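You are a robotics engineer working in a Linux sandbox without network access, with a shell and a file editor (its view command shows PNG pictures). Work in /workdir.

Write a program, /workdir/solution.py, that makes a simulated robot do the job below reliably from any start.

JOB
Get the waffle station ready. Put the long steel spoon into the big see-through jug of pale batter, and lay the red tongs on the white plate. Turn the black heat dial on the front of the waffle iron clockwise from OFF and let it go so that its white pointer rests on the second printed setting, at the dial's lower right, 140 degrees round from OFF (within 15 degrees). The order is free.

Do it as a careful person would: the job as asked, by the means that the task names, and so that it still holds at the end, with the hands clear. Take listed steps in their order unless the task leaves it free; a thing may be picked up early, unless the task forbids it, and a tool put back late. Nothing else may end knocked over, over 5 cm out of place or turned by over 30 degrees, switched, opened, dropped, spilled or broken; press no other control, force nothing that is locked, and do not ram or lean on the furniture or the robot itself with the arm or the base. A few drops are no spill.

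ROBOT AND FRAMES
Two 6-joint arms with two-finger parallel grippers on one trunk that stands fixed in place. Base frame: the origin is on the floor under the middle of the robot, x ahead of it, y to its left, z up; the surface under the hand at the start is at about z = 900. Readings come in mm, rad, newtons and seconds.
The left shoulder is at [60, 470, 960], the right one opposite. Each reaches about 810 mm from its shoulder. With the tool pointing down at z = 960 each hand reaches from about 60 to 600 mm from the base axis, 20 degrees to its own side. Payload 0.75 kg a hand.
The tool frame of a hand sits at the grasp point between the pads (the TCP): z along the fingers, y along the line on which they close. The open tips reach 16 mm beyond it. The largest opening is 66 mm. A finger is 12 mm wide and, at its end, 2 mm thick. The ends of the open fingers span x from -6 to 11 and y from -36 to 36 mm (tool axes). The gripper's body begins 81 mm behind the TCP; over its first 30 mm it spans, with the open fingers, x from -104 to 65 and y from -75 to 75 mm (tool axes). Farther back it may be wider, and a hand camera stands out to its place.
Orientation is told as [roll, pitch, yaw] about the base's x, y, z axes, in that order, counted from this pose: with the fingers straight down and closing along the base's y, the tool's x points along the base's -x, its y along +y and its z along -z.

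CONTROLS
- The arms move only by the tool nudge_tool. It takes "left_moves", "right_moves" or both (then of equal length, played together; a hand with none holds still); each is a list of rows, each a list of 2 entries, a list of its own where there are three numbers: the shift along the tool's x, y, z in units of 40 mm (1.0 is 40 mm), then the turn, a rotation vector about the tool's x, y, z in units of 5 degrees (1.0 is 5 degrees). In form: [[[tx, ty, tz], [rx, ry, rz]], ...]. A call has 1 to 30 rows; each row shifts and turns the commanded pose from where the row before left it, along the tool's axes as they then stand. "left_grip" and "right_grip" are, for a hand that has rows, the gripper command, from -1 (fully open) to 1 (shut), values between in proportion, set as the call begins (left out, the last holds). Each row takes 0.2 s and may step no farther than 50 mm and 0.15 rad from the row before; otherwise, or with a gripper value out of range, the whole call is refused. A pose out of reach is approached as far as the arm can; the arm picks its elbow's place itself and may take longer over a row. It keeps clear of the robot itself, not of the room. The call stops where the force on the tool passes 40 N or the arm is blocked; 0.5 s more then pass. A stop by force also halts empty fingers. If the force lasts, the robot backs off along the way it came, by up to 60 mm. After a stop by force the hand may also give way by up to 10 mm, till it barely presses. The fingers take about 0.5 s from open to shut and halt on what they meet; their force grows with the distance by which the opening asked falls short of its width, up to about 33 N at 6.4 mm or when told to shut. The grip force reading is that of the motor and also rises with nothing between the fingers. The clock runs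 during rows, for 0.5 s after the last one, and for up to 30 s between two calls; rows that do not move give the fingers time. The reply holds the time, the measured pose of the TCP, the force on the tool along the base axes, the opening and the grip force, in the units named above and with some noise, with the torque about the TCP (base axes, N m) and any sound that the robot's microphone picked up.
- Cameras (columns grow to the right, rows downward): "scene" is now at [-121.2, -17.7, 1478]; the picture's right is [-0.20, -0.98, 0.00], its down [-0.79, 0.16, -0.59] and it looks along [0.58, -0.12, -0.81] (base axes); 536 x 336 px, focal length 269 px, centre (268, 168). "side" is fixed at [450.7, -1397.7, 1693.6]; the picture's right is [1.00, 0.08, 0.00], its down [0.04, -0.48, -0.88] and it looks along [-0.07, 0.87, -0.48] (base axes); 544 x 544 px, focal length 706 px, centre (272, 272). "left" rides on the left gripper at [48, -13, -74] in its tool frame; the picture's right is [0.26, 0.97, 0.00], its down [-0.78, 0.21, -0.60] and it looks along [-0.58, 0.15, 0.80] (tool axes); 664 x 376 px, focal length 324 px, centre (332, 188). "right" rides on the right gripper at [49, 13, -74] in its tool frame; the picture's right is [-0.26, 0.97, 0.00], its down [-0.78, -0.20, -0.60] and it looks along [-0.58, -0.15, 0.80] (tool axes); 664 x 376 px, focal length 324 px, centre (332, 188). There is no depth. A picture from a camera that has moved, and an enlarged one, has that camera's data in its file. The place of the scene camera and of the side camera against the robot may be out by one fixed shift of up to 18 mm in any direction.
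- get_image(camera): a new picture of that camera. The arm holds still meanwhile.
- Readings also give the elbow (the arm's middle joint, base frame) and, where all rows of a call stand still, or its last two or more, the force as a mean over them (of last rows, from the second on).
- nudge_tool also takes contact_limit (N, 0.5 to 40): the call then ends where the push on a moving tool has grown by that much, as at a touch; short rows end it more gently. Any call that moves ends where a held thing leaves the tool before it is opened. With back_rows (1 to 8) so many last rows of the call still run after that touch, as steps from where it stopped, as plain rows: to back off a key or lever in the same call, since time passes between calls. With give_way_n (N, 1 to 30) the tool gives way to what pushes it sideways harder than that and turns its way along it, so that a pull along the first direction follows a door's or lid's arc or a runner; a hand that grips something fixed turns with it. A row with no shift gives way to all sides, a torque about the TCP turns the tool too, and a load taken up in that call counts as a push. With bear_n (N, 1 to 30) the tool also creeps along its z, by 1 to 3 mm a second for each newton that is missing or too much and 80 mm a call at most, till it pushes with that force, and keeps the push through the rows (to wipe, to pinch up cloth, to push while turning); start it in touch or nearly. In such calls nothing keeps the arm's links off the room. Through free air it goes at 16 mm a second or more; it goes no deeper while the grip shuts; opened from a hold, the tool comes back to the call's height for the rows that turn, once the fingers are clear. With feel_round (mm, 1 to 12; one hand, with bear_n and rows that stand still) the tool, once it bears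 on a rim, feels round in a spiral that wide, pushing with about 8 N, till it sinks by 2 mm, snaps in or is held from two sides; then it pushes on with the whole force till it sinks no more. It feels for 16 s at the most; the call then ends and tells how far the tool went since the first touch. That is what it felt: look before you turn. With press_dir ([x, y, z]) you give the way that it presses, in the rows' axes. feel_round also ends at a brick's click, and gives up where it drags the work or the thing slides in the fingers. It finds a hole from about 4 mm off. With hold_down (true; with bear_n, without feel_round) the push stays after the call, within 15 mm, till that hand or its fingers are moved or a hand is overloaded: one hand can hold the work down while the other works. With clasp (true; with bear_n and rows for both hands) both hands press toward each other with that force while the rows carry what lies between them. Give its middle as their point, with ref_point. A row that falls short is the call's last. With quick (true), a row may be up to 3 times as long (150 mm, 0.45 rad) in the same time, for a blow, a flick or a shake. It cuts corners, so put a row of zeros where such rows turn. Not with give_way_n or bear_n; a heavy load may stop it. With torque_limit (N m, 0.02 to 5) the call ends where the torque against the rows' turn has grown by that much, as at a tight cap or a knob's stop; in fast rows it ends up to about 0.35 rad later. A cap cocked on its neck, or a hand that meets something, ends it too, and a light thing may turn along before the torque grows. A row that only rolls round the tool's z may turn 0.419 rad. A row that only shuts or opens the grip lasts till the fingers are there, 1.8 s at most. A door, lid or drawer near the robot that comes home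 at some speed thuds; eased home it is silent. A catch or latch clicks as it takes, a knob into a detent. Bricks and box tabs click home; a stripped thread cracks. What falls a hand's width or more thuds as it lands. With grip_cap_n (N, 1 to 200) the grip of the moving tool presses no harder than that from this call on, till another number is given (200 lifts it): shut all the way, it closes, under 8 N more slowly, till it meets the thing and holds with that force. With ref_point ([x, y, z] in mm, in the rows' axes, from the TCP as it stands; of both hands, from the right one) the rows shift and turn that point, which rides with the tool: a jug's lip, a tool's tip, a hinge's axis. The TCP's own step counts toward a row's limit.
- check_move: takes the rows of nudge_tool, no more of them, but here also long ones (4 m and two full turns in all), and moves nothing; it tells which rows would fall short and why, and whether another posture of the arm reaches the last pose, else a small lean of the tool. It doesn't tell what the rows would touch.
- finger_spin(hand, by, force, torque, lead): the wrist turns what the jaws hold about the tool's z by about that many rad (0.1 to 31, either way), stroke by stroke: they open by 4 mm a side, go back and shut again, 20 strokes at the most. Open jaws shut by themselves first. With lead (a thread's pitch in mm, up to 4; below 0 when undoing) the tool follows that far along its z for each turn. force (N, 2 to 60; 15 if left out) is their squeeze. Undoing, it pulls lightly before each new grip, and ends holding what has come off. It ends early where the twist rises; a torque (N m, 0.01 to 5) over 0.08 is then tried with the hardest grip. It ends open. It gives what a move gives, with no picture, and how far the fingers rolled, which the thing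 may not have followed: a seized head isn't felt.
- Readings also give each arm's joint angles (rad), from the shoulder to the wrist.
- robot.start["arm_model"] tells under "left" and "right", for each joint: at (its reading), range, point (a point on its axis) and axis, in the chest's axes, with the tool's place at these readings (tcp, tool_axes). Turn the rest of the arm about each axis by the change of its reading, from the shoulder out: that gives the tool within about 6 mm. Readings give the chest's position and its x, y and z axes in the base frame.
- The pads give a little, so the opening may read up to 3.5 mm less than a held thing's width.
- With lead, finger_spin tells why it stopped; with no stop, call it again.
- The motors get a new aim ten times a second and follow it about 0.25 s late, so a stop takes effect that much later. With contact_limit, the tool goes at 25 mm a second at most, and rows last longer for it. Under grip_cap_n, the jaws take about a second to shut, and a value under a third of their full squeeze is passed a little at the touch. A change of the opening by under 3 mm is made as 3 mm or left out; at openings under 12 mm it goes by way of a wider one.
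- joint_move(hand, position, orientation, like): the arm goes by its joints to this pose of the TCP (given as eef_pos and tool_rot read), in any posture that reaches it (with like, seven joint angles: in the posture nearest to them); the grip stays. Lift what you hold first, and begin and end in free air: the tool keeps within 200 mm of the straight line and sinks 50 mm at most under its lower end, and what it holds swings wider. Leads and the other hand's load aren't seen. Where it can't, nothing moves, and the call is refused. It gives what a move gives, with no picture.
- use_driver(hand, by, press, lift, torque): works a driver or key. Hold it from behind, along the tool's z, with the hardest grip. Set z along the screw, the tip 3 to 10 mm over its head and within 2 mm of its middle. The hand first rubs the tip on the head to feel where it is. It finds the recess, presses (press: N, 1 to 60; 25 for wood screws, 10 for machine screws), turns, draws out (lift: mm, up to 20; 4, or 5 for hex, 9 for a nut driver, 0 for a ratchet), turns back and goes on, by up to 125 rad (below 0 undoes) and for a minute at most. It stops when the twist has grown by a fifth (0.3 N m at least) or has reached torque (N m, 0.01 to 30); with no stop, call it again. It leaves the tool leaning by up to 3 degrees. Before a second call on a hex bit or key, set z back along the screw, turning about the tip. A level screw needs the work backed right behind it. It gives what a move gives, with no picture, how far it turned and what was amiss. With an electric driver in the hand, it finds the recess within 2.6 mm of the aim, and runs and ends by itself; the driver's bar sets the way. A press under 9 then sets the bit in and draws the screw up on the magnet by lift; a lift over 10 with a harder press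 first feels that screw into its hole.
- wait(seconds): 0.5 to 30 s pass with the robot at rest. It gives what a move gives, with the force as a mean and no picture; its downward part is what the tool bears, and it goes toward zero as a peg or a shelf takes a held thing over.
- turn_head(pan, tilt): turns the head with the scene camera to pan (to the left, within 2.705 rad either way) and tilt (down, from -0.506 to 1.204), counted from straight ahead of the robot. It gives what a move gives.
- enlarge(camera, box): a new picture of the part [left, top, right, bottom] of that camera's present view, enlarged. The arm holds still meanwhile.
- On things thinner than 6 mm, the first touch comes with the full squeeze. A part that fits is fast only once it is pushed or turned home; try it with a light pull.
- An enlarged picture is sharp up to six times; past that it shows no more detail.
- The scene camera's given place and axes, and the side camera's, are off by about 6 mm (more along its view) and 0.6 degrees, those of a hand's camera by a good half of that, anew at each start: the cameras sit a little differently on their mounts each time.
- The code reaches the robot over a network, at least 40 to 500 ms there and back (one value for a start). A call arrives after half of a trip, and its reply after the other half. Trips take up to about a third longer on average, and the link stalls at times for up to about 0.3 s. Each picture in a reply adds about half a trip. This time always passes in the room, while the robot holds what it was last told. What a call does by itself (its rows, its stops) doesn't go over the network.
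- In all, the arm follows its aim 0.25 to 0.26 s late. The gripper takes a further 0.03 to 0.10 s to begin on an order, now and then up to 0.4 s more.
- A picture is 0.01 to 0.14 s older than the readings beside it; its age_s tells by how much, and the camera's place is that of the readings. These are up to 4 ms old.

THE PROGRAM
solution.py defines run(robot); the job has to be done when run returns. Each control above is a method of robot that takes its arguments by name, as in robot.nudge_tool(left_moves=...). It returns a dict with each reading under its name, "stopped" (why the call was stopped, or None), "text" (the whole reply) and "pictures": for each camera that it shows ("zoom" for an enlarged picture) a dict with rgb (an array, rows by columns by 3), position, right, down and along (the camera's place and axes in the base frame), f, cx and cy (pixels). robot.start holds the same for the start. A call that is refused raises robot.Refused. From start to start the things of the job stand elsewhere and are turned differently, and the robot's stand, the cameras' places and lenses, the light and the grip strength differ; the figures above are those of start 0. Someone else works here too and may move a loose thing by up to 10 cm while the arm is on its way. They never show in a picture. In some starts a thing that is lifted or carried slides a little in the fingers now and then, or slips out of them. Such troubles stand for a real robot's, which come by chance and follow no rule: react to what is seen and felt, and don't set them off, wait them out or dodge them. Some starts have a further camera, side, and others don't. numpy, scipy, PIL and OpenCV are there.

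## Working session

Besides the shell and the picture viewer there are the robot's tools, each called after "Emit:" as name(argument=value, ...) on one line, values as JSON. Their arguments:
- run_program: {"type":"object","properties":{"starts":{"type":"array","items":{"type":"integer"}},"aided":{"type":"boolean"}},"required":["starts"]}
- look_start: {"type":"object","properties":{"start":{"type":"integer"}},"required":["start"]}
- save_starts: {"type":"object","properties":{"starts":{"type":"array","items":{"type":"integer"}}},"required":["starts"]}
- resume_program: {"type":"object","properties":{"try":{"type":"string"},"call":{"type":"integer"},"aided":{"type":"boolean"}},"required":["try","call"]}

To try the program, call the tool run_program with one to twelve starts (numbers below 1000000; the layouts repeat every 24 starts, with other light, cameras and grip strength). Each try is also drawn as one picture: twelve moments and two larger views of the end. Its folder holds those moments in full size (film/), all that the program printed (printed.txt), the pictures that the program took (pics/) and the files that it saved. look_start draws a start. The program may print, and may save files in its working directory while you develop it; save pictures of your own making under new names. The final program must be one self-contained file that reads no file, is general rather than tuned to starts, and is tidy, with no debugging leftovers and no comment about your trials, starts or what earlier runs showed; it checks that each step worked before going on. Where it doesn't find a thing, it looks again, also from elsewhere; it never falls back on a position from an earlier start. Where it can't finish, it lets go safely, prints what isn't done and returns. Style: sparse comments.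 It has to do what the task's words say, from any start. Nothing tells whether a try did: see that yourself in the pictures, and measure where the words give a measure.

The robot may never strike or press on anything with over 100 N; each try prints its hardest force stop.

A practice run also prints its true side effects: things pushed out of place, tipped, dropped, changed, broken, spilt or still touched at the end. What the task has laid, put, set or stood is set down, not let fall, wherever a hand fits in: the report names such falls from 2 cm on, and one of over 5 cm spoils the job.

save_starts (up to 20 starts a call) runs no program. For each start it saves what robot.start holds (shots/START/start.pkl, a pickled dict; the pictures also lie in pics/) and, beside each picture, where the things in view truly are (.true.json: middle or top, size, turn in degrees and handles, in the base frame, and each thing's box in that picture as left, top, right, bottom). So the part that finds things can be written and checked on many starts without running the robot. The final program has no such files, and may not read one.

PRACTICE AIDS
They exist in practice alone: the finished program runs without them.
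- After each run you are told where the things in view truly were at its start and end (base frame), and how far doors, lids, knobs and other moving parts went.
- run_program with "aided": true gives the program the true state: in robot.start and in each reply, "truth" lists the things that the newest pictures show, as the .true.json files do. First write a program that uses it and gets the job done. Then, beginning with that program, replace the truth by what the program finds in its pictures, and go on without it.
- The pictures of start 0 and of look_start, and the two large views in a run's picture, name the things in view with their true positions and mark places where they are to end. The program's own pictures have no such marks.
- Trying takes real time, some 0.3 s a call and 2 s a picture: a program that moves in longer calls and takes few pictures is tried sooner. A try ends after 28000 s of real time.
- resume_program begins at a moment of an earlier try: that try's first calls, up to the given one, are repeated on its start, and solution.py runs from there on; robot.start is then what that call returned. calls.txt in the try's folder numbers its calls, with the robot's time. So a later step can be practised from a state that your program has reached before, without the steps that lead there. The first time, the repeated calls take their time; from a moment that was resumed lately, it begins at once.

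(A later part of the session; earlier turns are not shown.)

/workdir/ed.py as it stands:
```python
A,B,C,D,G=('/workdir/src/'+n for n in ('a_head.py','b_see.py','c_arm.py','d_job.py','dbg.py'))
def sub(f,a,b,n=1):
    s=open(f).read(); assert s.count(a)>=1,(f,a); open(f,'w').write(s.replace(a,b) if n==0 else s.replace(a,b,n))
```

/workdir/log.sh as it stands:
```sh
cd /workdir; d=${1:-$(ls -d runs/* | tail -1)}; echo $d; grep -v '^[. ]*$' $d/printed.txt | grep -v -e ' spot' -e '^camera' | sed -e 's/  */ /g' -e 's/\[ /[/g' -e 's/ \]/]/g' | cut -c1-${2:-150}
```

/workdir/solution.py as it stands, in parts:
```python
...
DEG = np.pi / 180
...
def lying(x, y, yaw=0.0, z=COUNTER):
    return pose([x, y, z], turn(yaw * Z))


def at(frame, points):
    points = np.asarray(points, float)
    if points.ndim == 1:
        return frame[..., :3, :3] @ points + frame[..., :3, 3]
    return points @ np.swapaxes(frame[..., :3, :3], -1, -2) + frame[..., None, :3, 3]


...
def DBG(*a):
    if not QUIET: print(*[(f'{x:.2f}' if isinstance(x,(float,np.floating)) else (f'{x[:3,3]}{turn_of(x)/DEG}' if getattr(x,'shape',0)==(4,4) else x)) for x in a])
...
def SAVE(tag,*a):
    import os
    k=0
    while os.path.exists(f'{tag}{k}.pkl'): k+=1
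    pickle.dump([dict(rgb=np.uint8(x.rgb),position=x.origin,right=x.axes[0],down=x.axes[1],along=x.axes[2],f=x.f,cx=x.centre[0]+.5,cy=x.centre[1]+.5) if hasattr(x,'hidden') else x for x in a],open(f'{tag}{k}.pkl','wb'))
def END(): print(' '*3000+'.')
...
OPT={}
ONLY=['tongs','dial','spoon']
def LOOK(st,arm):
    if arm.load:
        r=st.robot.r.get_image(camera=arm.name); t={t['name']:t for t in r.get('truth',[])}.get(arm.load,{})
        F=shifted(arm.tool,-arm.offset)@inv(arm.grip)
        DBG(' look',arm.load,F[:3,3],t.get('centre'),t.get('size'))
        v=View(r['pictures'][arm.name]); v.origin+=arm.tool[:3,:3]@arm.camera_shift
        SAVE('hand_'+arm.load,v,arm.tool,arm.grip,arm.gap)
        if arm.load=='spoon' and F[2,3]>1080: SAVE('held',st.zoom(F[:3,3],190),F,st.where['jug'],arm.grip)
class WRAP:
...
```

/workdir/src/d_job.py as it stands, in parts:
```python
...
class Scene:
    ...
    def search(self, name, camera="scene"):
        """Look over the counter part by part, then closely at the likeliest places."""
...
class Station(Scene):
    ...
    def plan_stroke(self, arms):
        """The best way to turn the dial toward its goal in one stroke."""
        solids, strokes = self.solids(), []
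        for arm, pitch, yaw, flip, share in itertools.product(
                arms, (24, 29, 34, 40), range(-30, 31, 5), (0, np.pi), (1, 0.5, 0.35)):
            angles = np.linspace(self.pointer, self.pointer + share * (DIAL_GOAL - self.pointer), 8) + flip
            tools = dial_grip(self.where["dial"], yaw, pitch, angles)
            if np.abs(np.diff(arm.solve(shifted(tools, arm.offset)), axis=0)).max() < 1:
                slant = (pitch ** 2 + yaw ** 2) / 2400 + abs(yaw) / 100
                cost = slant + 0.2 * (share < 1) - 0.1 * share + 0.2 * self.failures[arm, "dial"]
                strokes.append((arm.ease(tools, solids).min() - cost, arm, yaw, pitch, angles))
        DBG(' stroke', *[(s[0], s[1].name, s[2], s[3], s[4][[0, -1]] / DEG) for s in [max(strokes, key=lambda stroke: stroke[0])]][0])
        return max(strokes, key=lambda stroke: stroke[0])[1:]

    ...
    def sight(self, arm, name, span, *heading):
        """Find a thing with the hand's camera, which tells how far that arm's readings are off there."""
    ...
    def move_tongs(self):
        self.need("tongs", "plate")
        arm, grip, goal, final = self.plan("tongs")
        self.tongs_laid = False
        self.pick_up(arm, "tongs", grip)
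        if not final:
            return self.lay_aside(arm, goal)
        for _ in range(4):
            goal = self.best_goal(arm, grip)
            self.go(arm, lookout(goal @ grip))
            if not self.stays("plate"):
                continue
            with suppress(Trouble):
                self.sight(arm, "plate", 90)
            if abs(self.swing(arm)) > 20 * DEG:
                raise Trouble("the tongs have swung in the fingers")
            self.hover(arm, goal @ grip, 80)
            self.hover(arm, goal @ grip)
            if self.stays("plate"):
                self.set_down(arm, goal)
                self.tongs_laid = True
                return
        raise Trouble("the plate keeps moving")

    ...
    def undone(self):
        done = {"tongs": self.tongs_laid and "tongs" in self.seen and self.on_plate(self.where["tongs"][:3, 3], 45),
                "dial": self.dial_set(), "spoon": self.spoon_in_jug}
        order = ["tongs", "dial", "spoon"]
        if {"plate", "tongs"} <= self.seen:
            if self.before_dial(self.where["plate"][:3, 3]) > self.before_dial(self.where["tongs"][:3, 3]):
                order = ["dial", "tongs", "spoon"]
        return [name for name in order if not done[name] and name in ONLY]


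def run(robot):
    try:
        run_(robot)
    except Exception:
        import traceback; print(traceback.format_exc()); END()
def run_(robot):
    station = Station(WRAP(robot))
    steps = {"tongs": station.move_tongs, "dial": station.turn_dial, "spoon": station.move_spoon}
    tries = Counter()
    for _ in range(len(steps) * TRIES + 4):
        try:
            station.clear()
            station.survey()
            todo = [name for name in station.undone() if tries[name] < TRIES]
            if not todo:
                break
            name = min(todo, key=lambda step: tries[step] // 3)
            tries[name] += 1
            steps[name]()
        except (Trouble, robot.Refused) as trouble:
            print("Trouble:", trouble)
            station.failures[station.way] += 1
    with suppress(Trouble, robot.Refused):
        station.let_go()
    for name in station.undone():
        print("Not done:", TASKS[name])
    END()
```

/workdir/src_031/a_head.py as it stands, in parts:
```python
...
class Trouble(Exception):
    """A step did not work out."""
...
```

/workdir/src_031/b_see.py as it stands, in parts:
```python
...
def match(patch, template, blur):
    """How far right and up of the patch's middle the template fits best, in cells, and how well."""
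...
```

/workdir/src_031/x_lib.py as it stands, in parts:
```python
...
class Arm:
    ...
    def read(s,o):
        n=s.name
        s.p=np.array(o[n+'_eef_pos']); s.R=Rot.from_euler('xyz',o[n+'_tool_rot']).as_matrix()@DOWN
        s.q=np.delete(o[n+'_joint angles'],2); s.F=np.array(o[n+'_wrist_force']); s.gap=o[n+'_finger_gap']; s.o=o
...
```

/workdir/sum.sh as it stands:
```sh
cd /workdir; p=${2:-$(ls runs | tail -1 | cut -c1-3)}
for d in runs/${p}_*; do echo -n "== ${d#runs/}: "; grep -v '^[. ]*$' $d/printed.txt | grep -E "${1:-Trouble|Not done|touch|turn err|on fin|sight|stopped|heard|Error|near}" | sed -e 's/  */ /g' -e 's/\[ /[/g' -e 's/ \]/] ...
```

View /tmp/a.png

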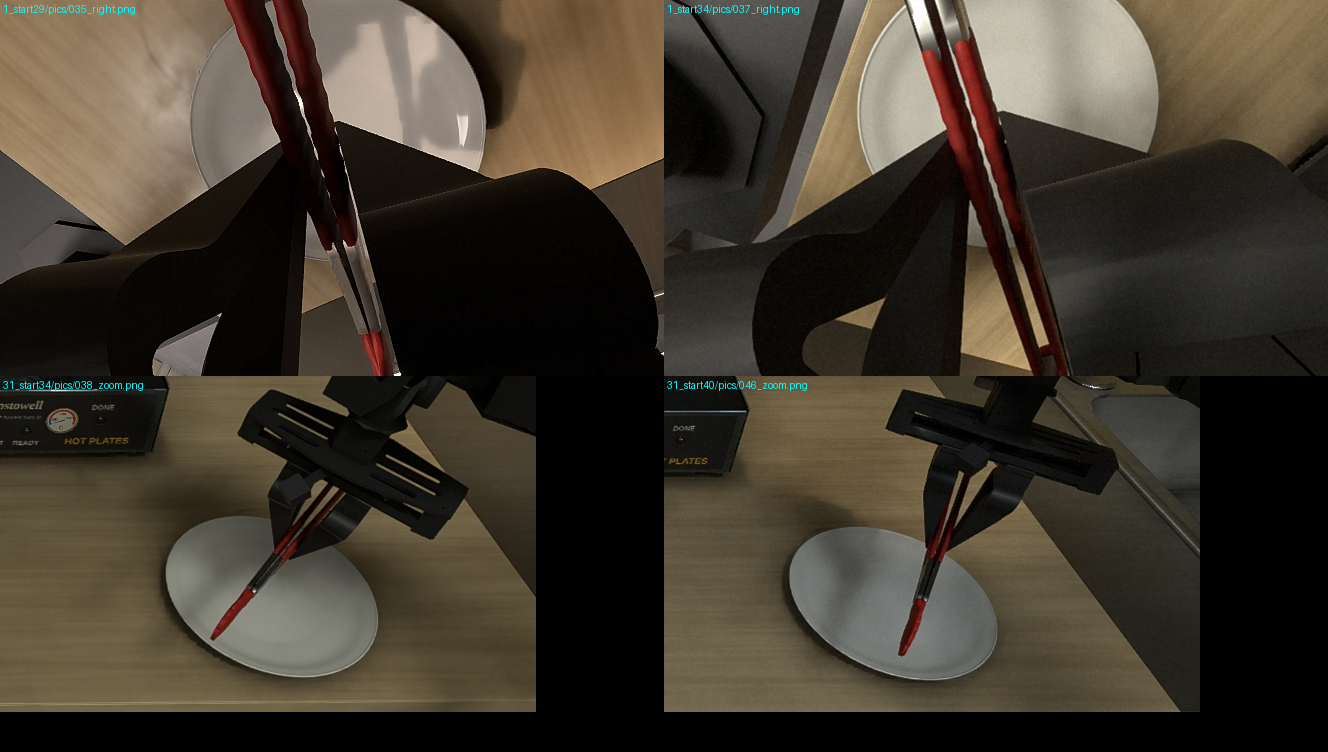

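```bash
cd /workdir && ls runs/031_start29; python3 - <<'E'
import re,numpy as np
from solution import lying,at,DEG
T={ '030_start26':(375,-285,-118,369,-269),'030_start28':(402,-462,-90,385,-463),'030_start24':(436,-511,-116,435,-506),'030_start25':(356,-485,-178,361,-463),
'031_start29':(478,-470,-114,445,-447),'031_start31':(401,-77,-66,384,-68),'031_start34':(323,-337,136,333,-311),'031_start37':(322,-304,55,341,-320),'031_start38':(345,-497,94,360,-507),'031_start40':(335,-418,146,345,-408),'031_start41':(331,-232,76,348,-241),'031_start42':(401,-333,-118,388,-325),'031_start43':(335,-397,-121,313,-396),'031_start44':(331,-337,-60,327,-358),'031_start45':(413,-324,-119,409,-321),'031_start47':(356,-255,-144,358,-249)}
A=[];Bb=[]
for k,(x,y,a,px,py) in T.items():
    l=[l for l in open(f'runs/{k}/printed.txt') if 'sight plate' in l][-1]
    off=np.array(re.findall(r'\[([^\]]*)\]',l)[-1].split(),float)
    d=at(lying(x,y,a*DEG),[0,-16,0])[:2]-[px,py]
    print(k,l.split()[2],off,d,round(np.hypot(*d)),round(np.hypot(x-px,y-py))); A.append(off[:2]);Bb.append(d)
A=np.array(A);Bb=np.array(Bb);k=(A*Bb).sum()/(A*A).sum();print(k,np.hypot(*(Bb-k*A).T).round(),np.hypot(*(Bb-A).T).round())
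E
```

```text
calls.txt
film
film.png
pics
printed.txt
solution.py
030_start26 0.88 [  7.8 -11.5   0. ] [-8.1 -8.5] 12 17
030_start28 0.87 [18.1 -3.9  0.9] [1. 1.] 1 17
030_start24 0.46 [-3.5 23.8  8. ] [-13.4   2. ] 14 5
030_start25 0.99 [-12.5 -12.3  -1.8] [-5.6 -6. ] 8 23
031_start29 0.61 [ 18.4 -27.  -15.5] [ 18.4 -16.5] 25 40
031_start31 0.61 [-2.1  0.7  1.8] [  2.4 -15.5] 16 19
031_start34 0.95 [-6.5 -4.7  0.9] [  1.1 -14.5] 15 28
031_start37 0.94 [-2.5  4.7 -1.8] [-5.9  6.8] 9 25
031_start38 0.92 [ 7.8 17.9 -3.6] [ 1.  11.1] 11 18
031_start40 0.83 [-6.9 -5.3  1. ] [-1.1  3.3] 3 14
031_start41 0.76 [ -4.2  -2.7 -11.6] [-1.5  5.1] 5 19
031_start42 0.80 [ 2.4 15.3  2.6] [-1.1 -0.5] 1 15
031_start43 0.99 [  5.9 -22.3   4.4] [8.3 7.2] 11 22
031_start44 0.74 [-13.9  12.7   0. ] [-9.9 13. ] 16 21
031_start45 0.60 [-7.8 13.4 -3.3] [-10.    4.8] 11 5
031_start47 0.80 [-21.    3.3   0. ] [-11.4   6.9] 13 6
0.39570536885100993 [12.  7. 14.  1. 13. 16. 13.  7.  5.  6.  6.  7. 17.  9.  7.  6.] [16. 18. 24.  9. 11. 17. 12.  4. 10. 10.  8. 16. 30.  4.  9. 10.]
```

```bash
cd /workdir && cat > e4.py <<'E'
from ed import *
sub(D,'''                self.sight(arm, "plate", 90)
''','''                self.sight(arm, "plate", 90)
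                arm.offset *= 0.6  # from this far, the hand's tilt weighs too much
''')
sub(D,'''        DBG(' stroke',''','''        if not strokes:
            raise Trouble("no hand gets at the dial")
        DBG(' stroke',''')
E
python3 e4.py && cat > final.py <<'E'
import re
s=''.join(open('/workdir/src/'+n).read() for n in ('a_head.py','b_see.py','c_arm.py','d_job.py'))
s=s.replace('''def run(robot):
    try:
        run_(robot)
    except Exception:
        import traceback; print(traceback.format_exc()); END()
def run_(robot):''','def run(robot):')
s=s.replace('WRAP(robot)','robot').replace(' and name in ONLY','')
s=''.join(l for l in s.splitlines(True) if not re.match(r'\s*(DBG|END)\(',l))
assert not re.search(r'DBG|END\(|WRAP|ONLY|SAVE|LOOK\(|OPT\b',s)
open('/workdir/solution.py','w').write(s)
import ast,collections
t=ast.parse(s)
words=collections.Counter(re.findall(r'\w+',s))
defs=[n.name for n in ast.walk(t) if isinstance(n,(ast.FunctionDef,ast.ClassDef))]+[n.id for n in ast.walk(t) if isinstance(n,ast.Name) and isinstance(n.ctx,ast.Store)]
print('lines',s.count('\n'),'unused',{d for d in defs if words[d]<2},'long',[i+1 for i,l in enumerate(s.splitlines()) if len(l)>120])
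E
python3 final.py; bash build.sh
```

```text
lines 1280 unused {'run'} long []
```

Emit:
run_program(starts=[50,51,54,56,57,59,60,63,64,65,67,70])

```text
start 50: the program ran to its end; ended at 222 s after 130 calls; force stops 0; side effects: none; picture: runs/032_start50/film.png
truly, at the start (base frame, mm): spoon middle [500.0, 376.0, 909.0], turned 83.0 degrees; batter jug middle [630.0, 392.0, 973.0], turned -162.0 degrees; tongs middle [457.0, 38.0, 915.0], turned -69.0 degrees; side plate middle [369.0, -269.0, 910.0], turned 57.0 degrees; waffle heat dial middle [582.0, 81.0, 964.0], turned to 0.0 degrees (shut 0.0, open 210.0)
truly, at the end (base frame, mm): spoon middle [661.0, 389.0, 990.0], turned -164.0 degrees; batter jug middle [630.0, 392.0, 973.0], turned -162.0 degrees; tongs middle [373.0, -278.0, 932.0], turned -118.0 degrees; side plate middle [369.0, -269.0, 910.0], turned 57.0 degrees; waffle heat dial middle [582.0, 81.0, 964.0], turned to 140.8 degrees (shut 0.0, open 210.0)
truly, parts that move: waffle heat dial turns from 0 (shut) to 210 (open) degrees: 0 at the start, 0 to 140.8 on the way, 140.8 at the end; top counter unit drawer slides from 0 (shut) to 475 (open) mm: 0 at the start, 0 to 0 on the way, 0 at the end; waffle iron lid turns from 0 (shut) to 86 (open) degrees: -0 at the start, -0 to -0 on the way, -0 at the end; second counter unit drawer slides from 0 (shut) to 475 (open) mm: 0 at the start, 0 to 0 on the way, 0 at the end; third counter unit drawer slides from 0 (shut) to 475 (open) mm: 0 at the start, 0 to 0 on the way, 0 at the end; blender speed dial turns from 0 (shut) to 120 (open) degrees: 0 at the start, 0 to 0 on the way, 0 at the end; blender hood turns from 0 (shut) to 98 (open) degrees: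 -0 at the start, -0 to -0 on the way, -0 at the end; frothing disc turns from 0 (shut) to 360 (open) degrees: 0 at the start, 0 to 0 on the way, 0 at the end
                                                                                                                                                                                                                                                                                                                                                                                                                                                                                                                                                                                                                                                                                                                                                                                                                                                                                                                                                                                                                                                                                                                                                                                                                                                                                                                                                                                                                                                                                                                                                                                                                                                                                                                                                                                                                                                                                                                                                                                                                                                                                                                                                                                                                                                                                                                                 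                                                                                                                                                                                                                                                                 .

start 51: the program ran to its end; ended at 188 s after 106 calls; force stops 0; side effects: none; picture: runs/032_start51/film.png
truly, at the start (base frame, mm): spoon middle [346.0, 366.0, 909.0], turned 101.0 degrees; batter jug middle [550.0, 303.0, 973.0], turned 93.0 degrees; tongs middle [380.0, -11.0, 915.0], turned -63.0 degrees; side plate middle [337.0, -298.0, 910.0], turned 87.0 degrees; waffle heat dial middle [532.0, 31.0, 964.0], turned to 0.0 degrees (shut 0.0, open 210.0); blender speed dial middle [650.0, 721.0, 1066.0], turned to 0.0 degrees (shut 0.0, open 120.0)
truly, at the end (base frame, mm): spoon middle [567.0, 281.0, 989.0], turned 162.0 degrees; batter jug middle [551.0, 303.0, 973.0], turned 93.0 degrees; tongs middle [342.0, -294.0, 932.0], turned -65.0 degrees; side plate middle [337.0, -298.0, 910.0], turned 87.0 degrees; waffle heat dial middle [532.0, 31.0, 964.0], turned to 131.7 degrees (shut 0.0, open 210.0)
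truly, parts that move: waffle heat dial turns from 0 (shut) to 210 (open) degrees: 0 at the start, 0 to 139.9 on the way, 131.7 at the end; blender speed dial turns from 0 (shut) to 120 (open) degrees: 0 at the start, 0 to 0 on the way, 0 at the end; top counter unit drawer slides from 0 (shut) to 475 (open) mm: 0 at the start, 0 to 0 on the way, 0 at the end; waffle iron lid turns from 0 (shut) to 86 (open) degrees: -0 at the start, -0 to -0 on the way, -0 at the end; second counter unit drawer slides from 0 (shut) to 475 (open) mm: 0 at the start, 0 to 0 on the way, 0 at the end; right counter cupboard door turns from 0 (shut) to 108 (open) degrees: 0 at the start, 0 to 0 on the way, 0 at the end
                                                                                                                                                                                                                                                                                                                                                                                                                                                                                                                                                                                                                                                                                                                                                                                                                                                                                                                                                                                                                                                                                                                                                                                                                                                                                                                                                                                                                                                                                                                                                                                                                                                                                                                                                           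                                                                                                                                                                                                                                                                                                                                                                                                                                                                                                                                                                                                                                                                                                                                                                                                                                       .

start 54: the program ran to its end; ended at 312 s after 186 calls; force stops 0; side effects: none; picture: runs/032_start54/film.png
truly, at the start (base frame, mm): spoon middle [353.0, 300.0, 909.0], turned 173.0 degrees; batter jug middle [581.0, 199.0, 973.0], turned -157.0 degrees; tongs middle [318.0, -43.0, 912.0], turned -21.0 degrees; side plate middle [363.0, -298.0, 910.0], turned -24.0 degrees; waffle heat dial middle [532.0, -19.0, 964.0], turned to 0.0 degrees (shut 0.0, open 210.0); blender speed dial middle [650.0, 671.0, 1066.0], turned to 0.0 degrees (shut 0.0, open 120.0)
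truly, at the end (base frame, mm): spoon middle [610.0, 190.0, 991.0], turned 139.0 degrees; batter jug middle [581.0, 198.0, 973.0], turned -157.0 degrees; tongs middle [360.0, -273.0, 932.0], turned 30.0 degrees; side plate middle [363.0, -298.0, 910.0], turned -24.0 degrees; waffle heat dial middle [532.0, -19.0, 964.0], turned to 140.3 degrees (shut 0.0, open 210.0); blender speed dial middle [650.0, 671.0, 1066.0], turned to 0.0 degrees (shut 0.0, open 120.0)
truly, parts that move: waffle heat dial turns from 0 (shut) to 210 (open) degrees: 0 at the start, 0 to 140.3 on the way, 140.3 at the end; blender speed dial turns from 0 (shut) to 120 (open) degrees: 0 at the start, 0 to 0 on the way, 0 at the end; top counter unit drawer slides from 0 (shut) to 475 (open) mm: 0 at the start, 0 to 0 on the way, 0 at the end; second counter unit drawer slides from 0 (shut) to 475 (open) mm: 0 at the start, 0 to 0 on the way, 0 at the end; waffle iron lid turns from 0 (shut) to 86 (open) degrees: -0 at the start, -0 to -0 on the way, -0 at the end; right counter cupboard door turns from 0 (shut) to 108 (open) degrees: 0 at the start, 0 to 0 on the way, 0 at the end
                                                                                                                                                                                                                                                                                                                                                                                                                                                                                                                                                                                                                                                                                                                                                                                                                                                                                                                                                                                                                                                                                                                                                                                                                                                                     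                                                                                                                                                                                                                                                                                                                                                                                                                                                                                                                                                                                                                                                                                                                                                                                                                                                                                                                                                                                                                                                                                                                                                                                                                                                                                                                             .

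start 56: the program ran to its end; ended at 212 s after 132 calls; force stops 0; side effects: none; picture: runs/032_start56/film.png
truly, at the start (base frame, mm): spoon middle [326.0, 217.0, 909.0], turned 89.0 degrees; batter jug middle [593.0, 244.0, 973.0], turned -175.0 degrees; tongs middle [363.0, -196.0, 915.0], turned -124.0 degrees; side plate middle [362.0, -484.0, 910.0], turned -22.0 degrees; waffle heat dial middle [582.0, -19.0, 964.0], turned to 0.0 degrees (shut 0.0, open 210.0)
truly, at the end (base frame, mm): spoon middle [621.0, 231.0, 990.0], turned 179.0 degrees; batter jug middle [593.0, 243.0, 973.0], turned -175.0 degrees; tongs middle [375.0, -486.0, 932.0], turned -132.0 degrees; side plate middle [362.0, -484.0, 910.0], turned -22.0 degrees; waffle heat dial middle [582.0, -19.0, 964.0], turned to 138.7 degrees (shut 0.0, open 210.0)
truly, parts that move: waffle heat dial turns from 0 (shut) to 210 (open) degrees: 0 at the start, 0 to 138.7 on the way, 138.7 at the end; top counter unit drawer slides from 0 (shut) to 475 (open) mm: 0 at the start, 0 to 0 on the way, 0 at the end; second counter unit drawer slides from 0 (shut) to 475 (open) mm: 0 at the start, 0 to 0 on the way, 0 at the end; waffle iron lid turns from 0 (shut) to 86 (open) degrees: -0 at the start, -0 to -0 on the way, -0 at the end; blender speed dial turns from 0 (shut) to 120 (open) degrees: 0 at the start, 0 to 0 on the way, 0 at the end
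                                                                                                                                                                                                                                                                                                                                                                                                                                                                                                                                                                                                                                                                                                                                                                                                                                                                                                                                                                                                                                                                                                                                                                                                                                                                                                                                                                                                                                                                                                                                                                                                                                                                                                                                                                                                                                                                                                                                                                                                                                                                                                                                                                                                                                                                                                                                                                                                                                                                                                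                                                                                                  .

start 57: the program ran to its end; ended at 279 s after 160 calls; force stops 0; side effects: none; picture: runs/032_start57/film.png
truly, at the start (base frame, mm): spoon middle [296.0, 382.0, 909.0], turned 71.0 degrees; batter jug middle [526.0, 519.0, 973.0], turned 95.0 degrees; tongs middle [362.0, 78.0, 915.0], turned 114.0 degrees; side plate middle [326.0, -302.0, 910.0], turned 61.0 degrees; waffle heat dial middle [532.0, 81.0, 964.0], turned to 0.0 degrees (shut 0.0, open 210.0)
truly, at the end (base frame, mm): spoon middle [553.0, 502.0, 992.0], turned -178.0 degrees; batter jug middle [527.0, 519.0, 973.0], turned 95.0 degrees; tongs middle [315.0, -296.0, 932.0], turned 60.0 degrees; side plate middle [326.0, -302.0, 910.0], turned 61.0 degrees; waffle heat dial middle [532.0, 81.0, 964.0], turned to 141.2 degrees (shut 0.0, open 210.0)
truly, parts that move: waffle heat dial turns from 0 (shut) to 210 (open) degrees: 0 at the start, 0 to 141.3 on the way, 141.2 at the end; top counter unit drawer slides from 0 (shut) to 475 (open) mm: 0 at the start, 0 to 0 on the way, 0 at the end; waffle iron lid turns from 0 (shut) to 86 (open) degrees: -0 at the start, -0 to -0 on the way, -0 at the end; second counter unit drawer slides from 0 (shut) to 475 (open) mm: 0 at the start, 0 to 0 on the way, 0 at the end; blender speed dial turns from 0 (shut) to 120 (open) degrees: 0 at the start, 0 to 0 on the way, 0 at the end; frothing disc turns from 0 (shut) to 360 (open) degrees: 0 at the start, 0 to 0 on the way, 0 at the end; blender hood turns from 0 (shut) to 98 (open) degrees: -0 at the start, -0 to -0 on the way, -0 at the end; right counter cupboard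 door turns from 0 (shut) to 108 (open) degrees: 0 at the start, 0 to 0 on the way, 0 at the end
                                                                                                                                                                                                                                                                                                                                                                                                                                                                                                                                                                                                                                                                                                                                                                                                                                                                                                                                                                                                                                                                                                                                                                                                                                                                                                                                                                                                                                                                                                                                                                                                                                                                                                                                                                                                                                                                                                                                                                                                                                                                                                                                                                                                                                                                                                                                                                                               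                                                                                                                                                                                                   .

start 59: the program ran to its end; ended at 227 s after 137 calls; force stops 1, the hardest at 40 N; side effects: none; picture: runs/032_start59/film.png
truly, at the start (base frame, mm): spoon middle [309.0, 410.0, 909.0], turned -44.0 degrees; batter jug middle [495.0, 332.0, 973.0], turned 162.0 degrees; tongs middle [317.0, 155.0, 915.0], turned 76.0 degrees; side plate middle [386.0, -200.0, 910.0], turned 30.0 degrees; waffle heat dial middle [532.0, 81.0, 964.0], turned to 0.0 degrees (shut 0.0, open 210.0)
truly, at the end (base frame, mm): spoon middle [530.0, 321.0, 991.0], turned 162.0 degrees; batter jug middle [495.0, 332.0, 973.0], turned 161.0 degrees; tongs middle [377.0, -217.0, 932.0], turned 145.0 degrees; side plate middle [386.0, -200.0, 910.0], turned 30.0 degrees; waffle heat dial middle [532.0, 81.0, 964.0], turned to 140.2 degrees (shut 0.0, open 210.0)
truly, parts that move: waffle heat dial turns from 0 (shut) to 210 (open) degrees: 0 at the start, 0 to 140.2 on the way, 140.2 at the end; top counter unit drawer slides from 0 (shut) to 475 (open) mm: 0 at the start, 0 to 0 on the way, 0 at the end; waffle iron lid turns from 0 (shut) to 86 (open) degrees: -0 at the start, -0 to -0 on the way, -0 at the end; second counter unit drawer slides from 0 (shut) to 475 (open) mm: 0 at the start, 0 to 0 on the way, 0 at the end; blender speed dial turns from 0 (shut) to 120 (open) degrees: 0 at the start, 0 to 0 on the way, 0 at the end; right counter cupboard door turns from 0 (shut) to 108 (open) degrees: 0 at the start, 0 to 0 on the way, 0 at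 the end
                                                                                                                                                                                                                                                                                                                                                                                                                                                                                                                                                                                                                                                                                                                                                                                                                                                                                                                                                                                                                                                                                                                                                                                                                                                                                                                                                                                                                                                                                                                                                                                                                                                                                                                                                                                                                                                                                                                                                                                                                                                                                                                                                                                                                                                                                                                                                                                                                                                                                       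                                                                                                           .

start 60: the program ran to its end; ended at 282 s after 161 calls; force stops 0; side effects: none; picture: runs/032_start60/film.png
truly, at the start (base frame, mm): spoon middle [313.0, 218.0, 909.0], turned -168.0 degrees; batter jug middle [575.0, 326.0, 973.0], turned 65.0 degrees; tongs middle [324.0, -4.0, 915.0], turned 42.0 degrees; side plate middle [352.0, -381.0, 910.0], turned 130.0 degrees; waffle heat dial middle [532.0, -19.0, 964.0], turned to 0.0 degrees (shut 0.0, open 210.0); blender speed dial middle [650.0, 671.0, 1066.0], turned to 0.0 degrees (shut 0.0, open 120.0)
truly, at the end (base frame, mm): spoon middle [596.0, 303.0, 994.0], turned 161.0 degrees; batter jug middle [576.0, 326.0, 973.0], turned 65.0 degrees; tongs middle [344.0, -378.0, 932.0], turned 44.0 degrees; side plate middle [352.0, -381.0, 910.0], turned 130.0 degrees; waffle heat dial middle [532.0, -19.0, 964.0], turned to 136.9 degrees (shut 0.0, open 210.0); blender speed dial middle [650.0, 671.0, 1066.0], turned to 0.0 degrees (shut 0.0, open 120.0)
truly, parts that move: waffle heat dial turns from 0 (shut) to 210 (open) degrees: 0 at the start, 0 to 139.6 on the way, 136.9 at the end; blender speed dial turns from 0 (shut) to 120 (open) degrees: 0 at the start, 0 to 0 on the way, 0 at the end; top counter unit drawer slides from 0 (shut) to 475 (open) mm: 0 at the start, 0 to 0 on the way, 0 at the end; waffle iron lid turns from 0 (shut) to 86 (open) degrees: -0 at the start, -0 to -0 on the way, -0 at the end; second counter unit drawer slides from 0 (shut) to 475 (open) mm: 0 at the start, 0 to 0 on the way, 0 at the end; right counter cupboard door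 turns from 0 (shut) to 108 (open) degrees: 0 at the start, 0 to 0 on the way, 0 at the end; frothing disc turns from 0 (shut) to 360 (open) degrees: 0 at the start, 0 to 0 on the way, 0 at the end; blender hood turns from 0 (shut) to 98 (open) degrees: -0 at the start, -0 to -0 on the way, -0 at the end
                                                                                                                                                                                                                                                                                                                                                                                                                                                                                                                                                                                                                                                                                                                                                                                                                                                                                                                                                                                                                                                                                                                                                                                                                                                                                                                                                                                                                                                                                                                                                                                                                                                                                                                                                                                                                                                                                                                                                                                                                                                                                                                                                                              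                                                                                                                                                                                                                                                                                                                                                                                                                    .

start 63: the program ran to its end; ended at 339 s after 184 calls; force stops 0; side effects: none; picture: runs/032_start63/film.png
truly, at the start (base frame, mm): spoon middle [398.0, 242.0, 909.0], turned 167.0 degrees; batter jug middle [501.0, 421.0, 973.0], turned 101.0 degrees; tongs middle [368.0, 35.0, 915.0], turned 38.0 degrees; side plate middle [338.0, -261.0, 910.0], turned -1.0 degrees; waffle heat dial middle [532.0, 31.0, 964.0], turned to 0.0 degrees (shut 0.0, open 210.0); blender speed dial middle [650.0, 721.0, 1066.0], turned to 0.0 degrees (shut 0.0, open 120.0)
truly, at the end (base frame, mm): spoon middle [526.0, 398.0, 992.0], turned 159.0 degrees; batter jug middle [501.0, 421.0, 973.0], turned 101.0 degrees; tongs middle [324.0, -278.0, 932.0], turned 118.0 degrees; side plate middle [338.0, -261.0, 910.0], turned -1.0 degrees; waffle heat dial middle [532.0, 31.0, 964.0], turned to 136.4 degrees (shut 0.0, open 210.0)
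truly, parts that move: waffle heat dial turns from 0 (shut) to 210 (open) degrees: 0 at the start, 0 to 140 on the way, 136.4 at the end; blender speed dial turns from 0 (shut) to 120 (open) degrees: 0 at the start, 0 to 0 on the way, 0 at the end; top counter unit drawer slides from 0 (shut) to 475 (open) mm: 0 at the start, 0 to 0 on the way, 0 at the end; second counter unit drawer slides from 0 (shut) to 475 (open) mm: 0 at the start, 0 to 0 on the way, 0 at the end; waffle iron lid turns from 0 (shut) to 86 (open) degrees: -0 at the start, -0 to -0 on the way, -0 at the end; pulse key slides from 0 (shut) to 2 (open) mm: -0 at the start, -0 to -0 on the way, -0 at the end; blender hood turns from 0 (shut) to 98 (open) degrees: -0 at the start, -0 to -0 on the way, -0 at the end; frothing disc turns from 0 (shut) to 360 (open) degrees: 0 at the start, 0 to 0 on the way, 0 at the end
                                                                                                                                                                                                                                                                                                                                                                                                                                                                                                                                                                                                                                                                                                                                                                                                                                                                                                                                                                                                                                                                                                                                                                                                                                                                                                                                                                                                                                                                                                                                                           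                                                                                                                                                                                                                                                                                                                                                                                                                                                                                                                                                                                                                                                                                                                                                                                                                                                                                                                                                                                                                                       .

start 64: the program ran to its end; ended at 190 s after 132 calls; force stops 0; side effects: none; picture: runs/032_start64/film.png
truly, at the start (base frame, mm): spoon middle [312.0, 287.0, 909.0], turned 141.0 degrees; batter jug middle [590.0, 151.0, 973.0], turned -179.0 degrees; tongs middle [373.0, -85.0, 915.0], turned -179.0 degrees; side plate middle [345.0, -408.0, 910.0], turned -148.0 degrees; waffle heat dial middle [532.0, -19.0, 964.0], turned to 0.0 degrees (shut 0.0, open 210.0); blender speed dial middle [650.0, 671.0, 1066.0], turned to 0.0 degrees (shut 0.0, open 120.0)
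truly, at the end (base frame, mm): spoon middle [312.0, 287.0, 909.0], turned 141.0 degrees; batter jug middle [590.0, 151.0, 973.0], turned -179.0 degrees; tongs middle [329.0, -406.0, 932.0], turned 87.0 degrees; side plate middle [345.0, -408.0, 910.0], turned -148.0 degrees; waffle heat dial middle [532.0, -19.0, 964.0], turned to 138.8 degrees (shut 0.0, open 210.0); blender speed dial middle [650.0, 671.0, 1066.0], turned to 0.0 degrees (shut 0.0, open 120.0)
truly, parts that move: waffle heat dial turns from 0 (shut) to 210 (open) degrees: 0 at the start, 0 to 140.1 on the way, 138.8 at the end; blender speed dial turns from 0 (shut) to 120 (open) degrees: 0 at the start, 0 to 0 on the way, 0 at the end; top counter unit drawer slides from 0 (shut) to 475 (open) mm: 0 at the start, 0 to 0 on the way, 0 at the end; waffle iron lid turns from 0 (shut) to 86 (open) degrees: -0 at the start, -0 to -0 on the way, -0 at the end; second counter unit drawer slides from 0 (shut) to 475 (open) mm: 0 at the start, 0 to 0 on the way, 0 at the end; pulse key slides from 0 (shut) to 2 (open) mm: -0 at the start, -0 to -0 on the way, -0 at the end
                                                                                                                                                                                                                                                                                                                                                                                                                                                                                                                                                                                                                                                                                                                                                                                                                                                                                                                                                                                                                                                                                                                                                                                                                                                                                        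                                                                                                                                                                                                                                                                                                                                                                                                                                                                                                                                                                                                                                                                                                                                                                                                                                                                                                                                                                                                                                                                                                                                                                                                                                                                                                          .

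start 65: the program ran to its end; ended at 213 s after 130 calls; force stops 0; side effects: none; picture: runs/032_start65/film.png
truly, at the start (base frame, mm): spoon middle [339.0, 196.0, 909.0], turned -4.0 degrees; batter jug middle [570.0, 252.0, 973.0], turned -129.0 degrees; tongs middle [342.0, 2.0, 915.0], turned -172.0 degrees; side plate middle [348.0, -241.0, 910.0], turned 11.0 degrees; waffle heat dial middle [532.0, -69.0, 964.0], turned to 0.0 degrees (shut 0.0, open 210.0); blender speed dial middle [650.0, 621.0, 1066.0], turned to 0.0 degrees (shut 0.0, open 120.0); pulse key middle [655.0, 691.0, 1059.0], slid to -0.0 (shut 0.0, open 2.0)
truly, at the end (base frame, mm): spoon middle [596.0, 249.0, 991.0], turned 156.0 degrees; batter jug middle [570.0, 252.0, 973.0], turned -128.0 degrees; tongs middle [353.0, -253.0, 932.0], turned -179.0 degrees; side plate middle [348.0, -241.0, 910.0], turned 11.0 degrees; waffle heat dial middle [532.0, -69.0, 964.0], turned to 138.6 degrees (shut 0.0, open 210.0); blender speed dial middle [650.0, 621.0, 1066.0], turned to 0.0 degrees (shut 0.0, open 120.0)
truly, parts that move: waffle heat dial turns from 0 (shut) to 210 (open) degrees: 0 at the start, 0 to 138.6 on the way, 138.6 at the end; blender speed dial turns from 0 (shut) to 120 (open) degrees: 0 at the start, 0 to 0 on the way, 0 at the end; pulse key slides from 0 (shut) to 2 (open) mm: -0 at the start, -0 to -0 on the way, -0 at the end; top counter unit drawer slides from 0 (shut) to 475 (open) mm: 0 at the start, 0 to 0 on the way, 0 at the end; second counter unit drawer slides from 0 (shut) to 475 (open) mm: 0 at the start, 0 to 0 on the way, 0 at the end; waffle iron lid turns from 0 (shut) to 86 (open) degrees: -0 at the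 start, -0 to -0 on the way, -0 at the end; frothing disc turns from 0 (shut) to 360 (open) degrees: 0 at the start, 0 to 0 on the way, 0 at the end; blender hood turns from 0 (shut) to 98 (open) degrees: -0 at the start, -0 to -0 on the way, -0 at the end
                                                                                                                                                                                                                                                                                                                                                                                                                                                                                                                                                                                                                                                                                                                                                                                                                                                                                                                                                                                                                                                                                                                                                                                                                                                                                                                                                                                                                                                                                                                                                                                                                                                                                                                                                                                                                                                                                                                                                                                                                                                                                                                                                                                                                               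                                                                                                                                                                                                                                                                                                                                                                   .

start 67: the program ran to its end; ended at 313 s after 151 calls; force stops 0; side effects: none; picture: runs/032_start67/film.png
truly, at the start (base frame, mm): spoon middle [337.0, 185.0, 909.0], turned 89.0 degrees; batter jug middle [577.0, 313.0, 973.0], turned 50.0 degrees; tongs middle [431.0, -113.0, 915.0], turned -82.0 degrees; side plate middle [313.0, -396.0, 910.0], turned 164.0 degrees; waffle heat dial middle [532.0, -69.0, 964.0], turned to 0.0 degrees (shut 0.0, open 210.0); blender speed dial middle [650.0, 621.0, 1066.0], turned to 0.0 degrees (shut 0.0, open 120.0); pulse key middle [655.0, 691.0, 1059.0], slid to -0.0 (shut 0.0, open 2.0)
truly, at the end (base frame, mm): spoon middle [582.0, 286.0, 991.0], turned 151.0 degrees; batter jug middle [577.0, 313.0, 973.0], turned 50.0 degrees; tongs middle [330.0, -397.0, 932.0], turned -75.0 degrees; side plate middle [313.0, -396.0, 910.0], turned 164.0 degrees; waffle heat dial middle [532.0, -69.0, 964.0], turned to 139.2 degrees (shut 0.0, open 210.0); blender speed dial middle [650.0, 621.0, 1066.0], turned to 0.0 degrees (shut 0.0, open 120.0)
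truly, parts that move: waffle heat dial turns from 0 (shut) to 210 (open) degrees: 0 at the start, 0 to 139.2 on the way, 139.2 at the end; blender speed dial turns from 0 (shut) to 120 (open) degrees: 0 at the start, 0 to 0 on the way, 0 at the end; pulse key slides from 0 (shut) to 2 (open) mm: -0 at the start, -0 to -0 on the way, -0 at the end; top counter unit drawer slides from 0 (shut) to 475 (open) mm: 0 at the start, 0 to 0 on the way, 0 at the end; waffle iron lid turns from 0 (shut) to 86 (open) degrees: -0 at the start, -0 to -0 on the way, -0 at the end; second counter unit drawer slides from 0 (shut) to 475 (open) mm: 0 at the start, 0 to 0 on the way, 0 at the end; frothing disc turns from 0 (shut) to 360 (open) degrees: 0 at the start, 0 to 0 on the way, 0 at the end; blender hood turns from 0 (shut) to 98 (open) degrees: -0 at the start, -0 to -0 on the way, -0 at the end
                                                                                                                                                                                                                                                                                                                                                                                                                                                                                                                                                                                                                                                                                                                                                                                                                                                                                                                                                                                                                                                                                                                                                                                                                                                                                                                                                                                                                                                                                                                                                         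                                                                                                                                                                                                                                                                                                                                                                                                                                                                                                                                                                                                                                                                                                                                                                                                                                                                                                                                                                                                                                         .

start 70: the program ran to its end; ended at 174 s after 106 calls; force stops 0; side effects: none; picture: runs/032_start70/film.png
truly, at the start (base frame, mm): spoon middle [361.0, 380.0, 909.0], turned 5.0 degrees; batter jug middle [576.0, 228.0, 973.0], turned 113.0 degrees; tongs middle [269.0, -66.0, 915.0], turned -90.0 degrees; side plate middle [403.0, -424.0, 910.0], turned -73.0 degrees; waffle heat dial middle [532.0, 31.0, 964.0], turned to 0.0 degrees (shut 0.0, open 210.0); blender speed dial middle [650.0, 721.0, 1066.0], turned to 0.0 degrees (shut 0.0, open 120.0)
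truly, at the end (base frame, mm): spoon middle [598.0, 201.0, 990.0], turned 148.0 degrees; batter jug middle [576.0, 228.0, 973.0], turned 113.0 degrees; tongs middle [410.0, -442.0, 932.0], turned -150.0 degrees; side plate middle [403.0, -424.0, 910.0], turned -73.0 degrees; waffle heat dial middle [532.0, 31.0, 964.0], turned to 138.6 degrees (shut 0.0, open 210.0)
truly, parts that move: waffle heat dial turns from 0 (shut) to 210 (open) degrees: 0 at the start, 0 to 139.6 on the way, 138.6 at the end; blender speed dial turns from 0 (shut) to 120 (open) degrees: 0 at the start, 0 to 0 on the way, 0 at the end; top counter unit drawer slides from 0 (shut) to 475 (open) mm: 0 at the start, 0 to 0 on the way, 0 at the end; second counter unit drawer slides from 0 (shut) to 475 (open) mm: 0 at the start, 0 to 0 on the way, 0 at the end; waffle iron lid turns from 0 (shut) to 86 (open) degrees: -0 at the start, -0 to -0 on the way, -0 at the end; right counter cupboard door turns from 0 (shut) to 108 (open) degrees: 0 at the start, 0 to 0 on the way, 0 at the end
                                                                                                                                                                                                                                                                                                                                                                                                                                                                                                                                                                                                                                                                                                                                                                                                                                                                                                                                                                                                                                                                                                                                                                                                                                                                                                                                                                     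                                                                                                                                                                                                                                                                                                                                                                                                                                                                                                                                                                                                                                                                                                                                                                                                                                                                                                                                                                                                                                                                                                                                                                                                                             .
```

```bash
cd /workdir && bash sum.sh "Trouble|Not done|swing|stopped|heard|Error" | cut -c1-600; bash log.sh runs/032_start64 | grep -E "plan spoon|Trouble" | head -8; grep spot runs/032_start64/printed.txt | tail -5; bash log.sh runs/032_start51 | grep -A14 "on fin 0"
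```

```text
== 032_start50:  swing 0.00 0.83 0.83; swing 8.00 0.39 0.38;
== 032_start51:  swing 12.00 0.59 0.58; swing 0.00 0.40 0.40;
== 032_start54:  swing 44.00 0.47 0.28;Trouble: the tongs have swung in the fingers; swing 2.00 0.76 0.76;Trouble: the spoon cannot be seen under the hand; swing -2.00 0.50 0.50;
== 032_start56:  swing -2.00 0.86 0.86; swing 2.00 0.47 0.47;
== 032_start57:  swing 2.00 0.81 0.81; #117 t204.1 l 10 {} [294.8 347.1 972.4] F [-0. 0. -0.] gap 0.00 26.00 stopped in row 8 (left hand): the held thing left the tool; the comman ;Trouble: the spoon slipped out of the fingers; swing -2.00 0.53 0.53;
== 032_start59:  swing -14.00 0.42 0.41; #116 t192.0 l 6 {'cap_n': 22.0, '_grip': 1.0} [284. 432.3 913.6] F [1. -0. -2.] gap 9.60 4.20 stopped in row 1 (left hand): the force on the tool passed its limit a stop; swing 2.00 0.42 0.42;
== 032_start60:  swing 0.00 0.85 0.85; #119 t203.9 l 11 {} [279.7 193.4 953.2] F [-1. -3. 1.] gap 0.00 26.20 stopped in row 7 (left hand): the held thing left the tool; the comman ;Trouble: the spoon slipped out of the fingers; swing 10.00 0.49 0.42;
== 032_start63: Trouble: the tongs cannot be seen under the hand; swing -6.00 0.33 0.33; swing -6.00 0.46 0.46;
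== 032_start64:  swing -40.00 0.51 0.41;Trouble: the tongs have swung in the fingers; swing -4.00 0.76 0.76;Trouble: no hand gets at the spoon;Trouble: no hand gets at the spoon;Trouble: no hand gets at the spoon;Trouble: no hand gets at the spoon;Trouble: no hand gets at the spoon;Trouble: no hand gets at the spoon;Not done: spoon in the jug;
== 032_start65:  swing 2.00 0.42 0.42; swing -4.00 0.40 0.40;
== 032_start67:  swing 2.00 0.69 0.69;Trouble: the spoon cannot be seen under the hand; swing 0.00 0.51 0.51;
== 032_start70:  swing 0.00 0.86 0.86; swing -2.00 0.42 0.42;
Trouble: the tongs have swung in the fingers
 plan spoon left 1 -0.55 0.52 [645.8 138.5 988.2][-84.7 22.7 127.9]
 plan spoon left 3 -0.55 1.00 [350. 300. 900.][0. 0. 0.]
Trouble: no hand gets at the spoon
 plan spoon left 1 -0.55 0.53 [645.8 138.4 988.2][-84.7 22.7 127.9]
 plan spoon left 3 -0.56 1.00 [350. 300. 900.][0. 0. 0.]
Trouble: no hand gets at the spoon
 plan spoon left 1 -0.55 0.53 [645.7 138.4 988.2][-84.7 22.7 127.9]
 spot dial [556.1 -21.2 964. ] 0.91 [551.4 -21.2 967.7][-0.1 -0.2 -0.2]
 spot plate [ 358.  -415.2  900. ] 0.90 [ 346.1 -404.6  914.4][0. 0. 0.]
 spot jug [625.1 150.3 900. ] 0.85 [609.4 147.1 910.5][0. 0. 0.]
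 spot tongs [ 358.7 -415.4  914. ] 0.94 [ 369.7 -425.2  900.5][ 0.   0.  85.9]
 spot spoon [326.9 288.9 900. ] 0.97 [315.6 281.4 915. ][  0.    0.  140.5]
 on fin 0 [0.5 1. 0.8] [542. 31.1 967.5]
 #59 t95.0 l 6 {'cap_n': 10.0, '_grip': 1.0} [515.9 30.4 974.] F [-9. 14. -0.] gap 7.90 22.80 
 #60 t99.8 l 20 {} [511.3 27. 968.4] F [-5. 1. 4.] gap 10.60 8.30 
 turn err [-1.3 -2. -2.4] [0.6 -0.3 -0.6]
 #61 t101.7 l 3 {} [504.3 28.2 972.8] F [13. -23. -2.] gap 5.60 0.10 
 #62 t103.0 l 2 {'_grip': 0.33} [503.8 28.3 974.4] F [6. -12. -4.] gap 22.10 0.00 
 #63 t105.3 l 8 {} [451.3 26.3 1001.9] F [12. -20. -2.] gap 22.10 0.10 
 travel left 59.68 [[376.0, 184.0, 1157.0], [240.0, 560.0, 1170.0]]
 #64 t112.2 l 30 {} [263.1 558.3 1165.1] F [1. -0. -11.] gap 22.10 0.00 
 #65 t113.3 l 2 {} [240.3 561.2 1173.2] F [1. 0. -9.] gap 22.10 0.10 
 #66 t115.1 l 2 {'_grip': -1.0} [239.6 561.1 1173.7] F [-0. 2. 3.] gap 66.00 0.10 
pointer 131.62 [0. 0.2] 1.06
 shaft 0.06
 plan spoon left 1 0.52 0.52 [558.9 287.2 988.2][-89.7 15.8 135.6]
 travel left 100.07 [[518.0, 302.0, 1201.0], [534.0, 296.0, 1168.0]]
```

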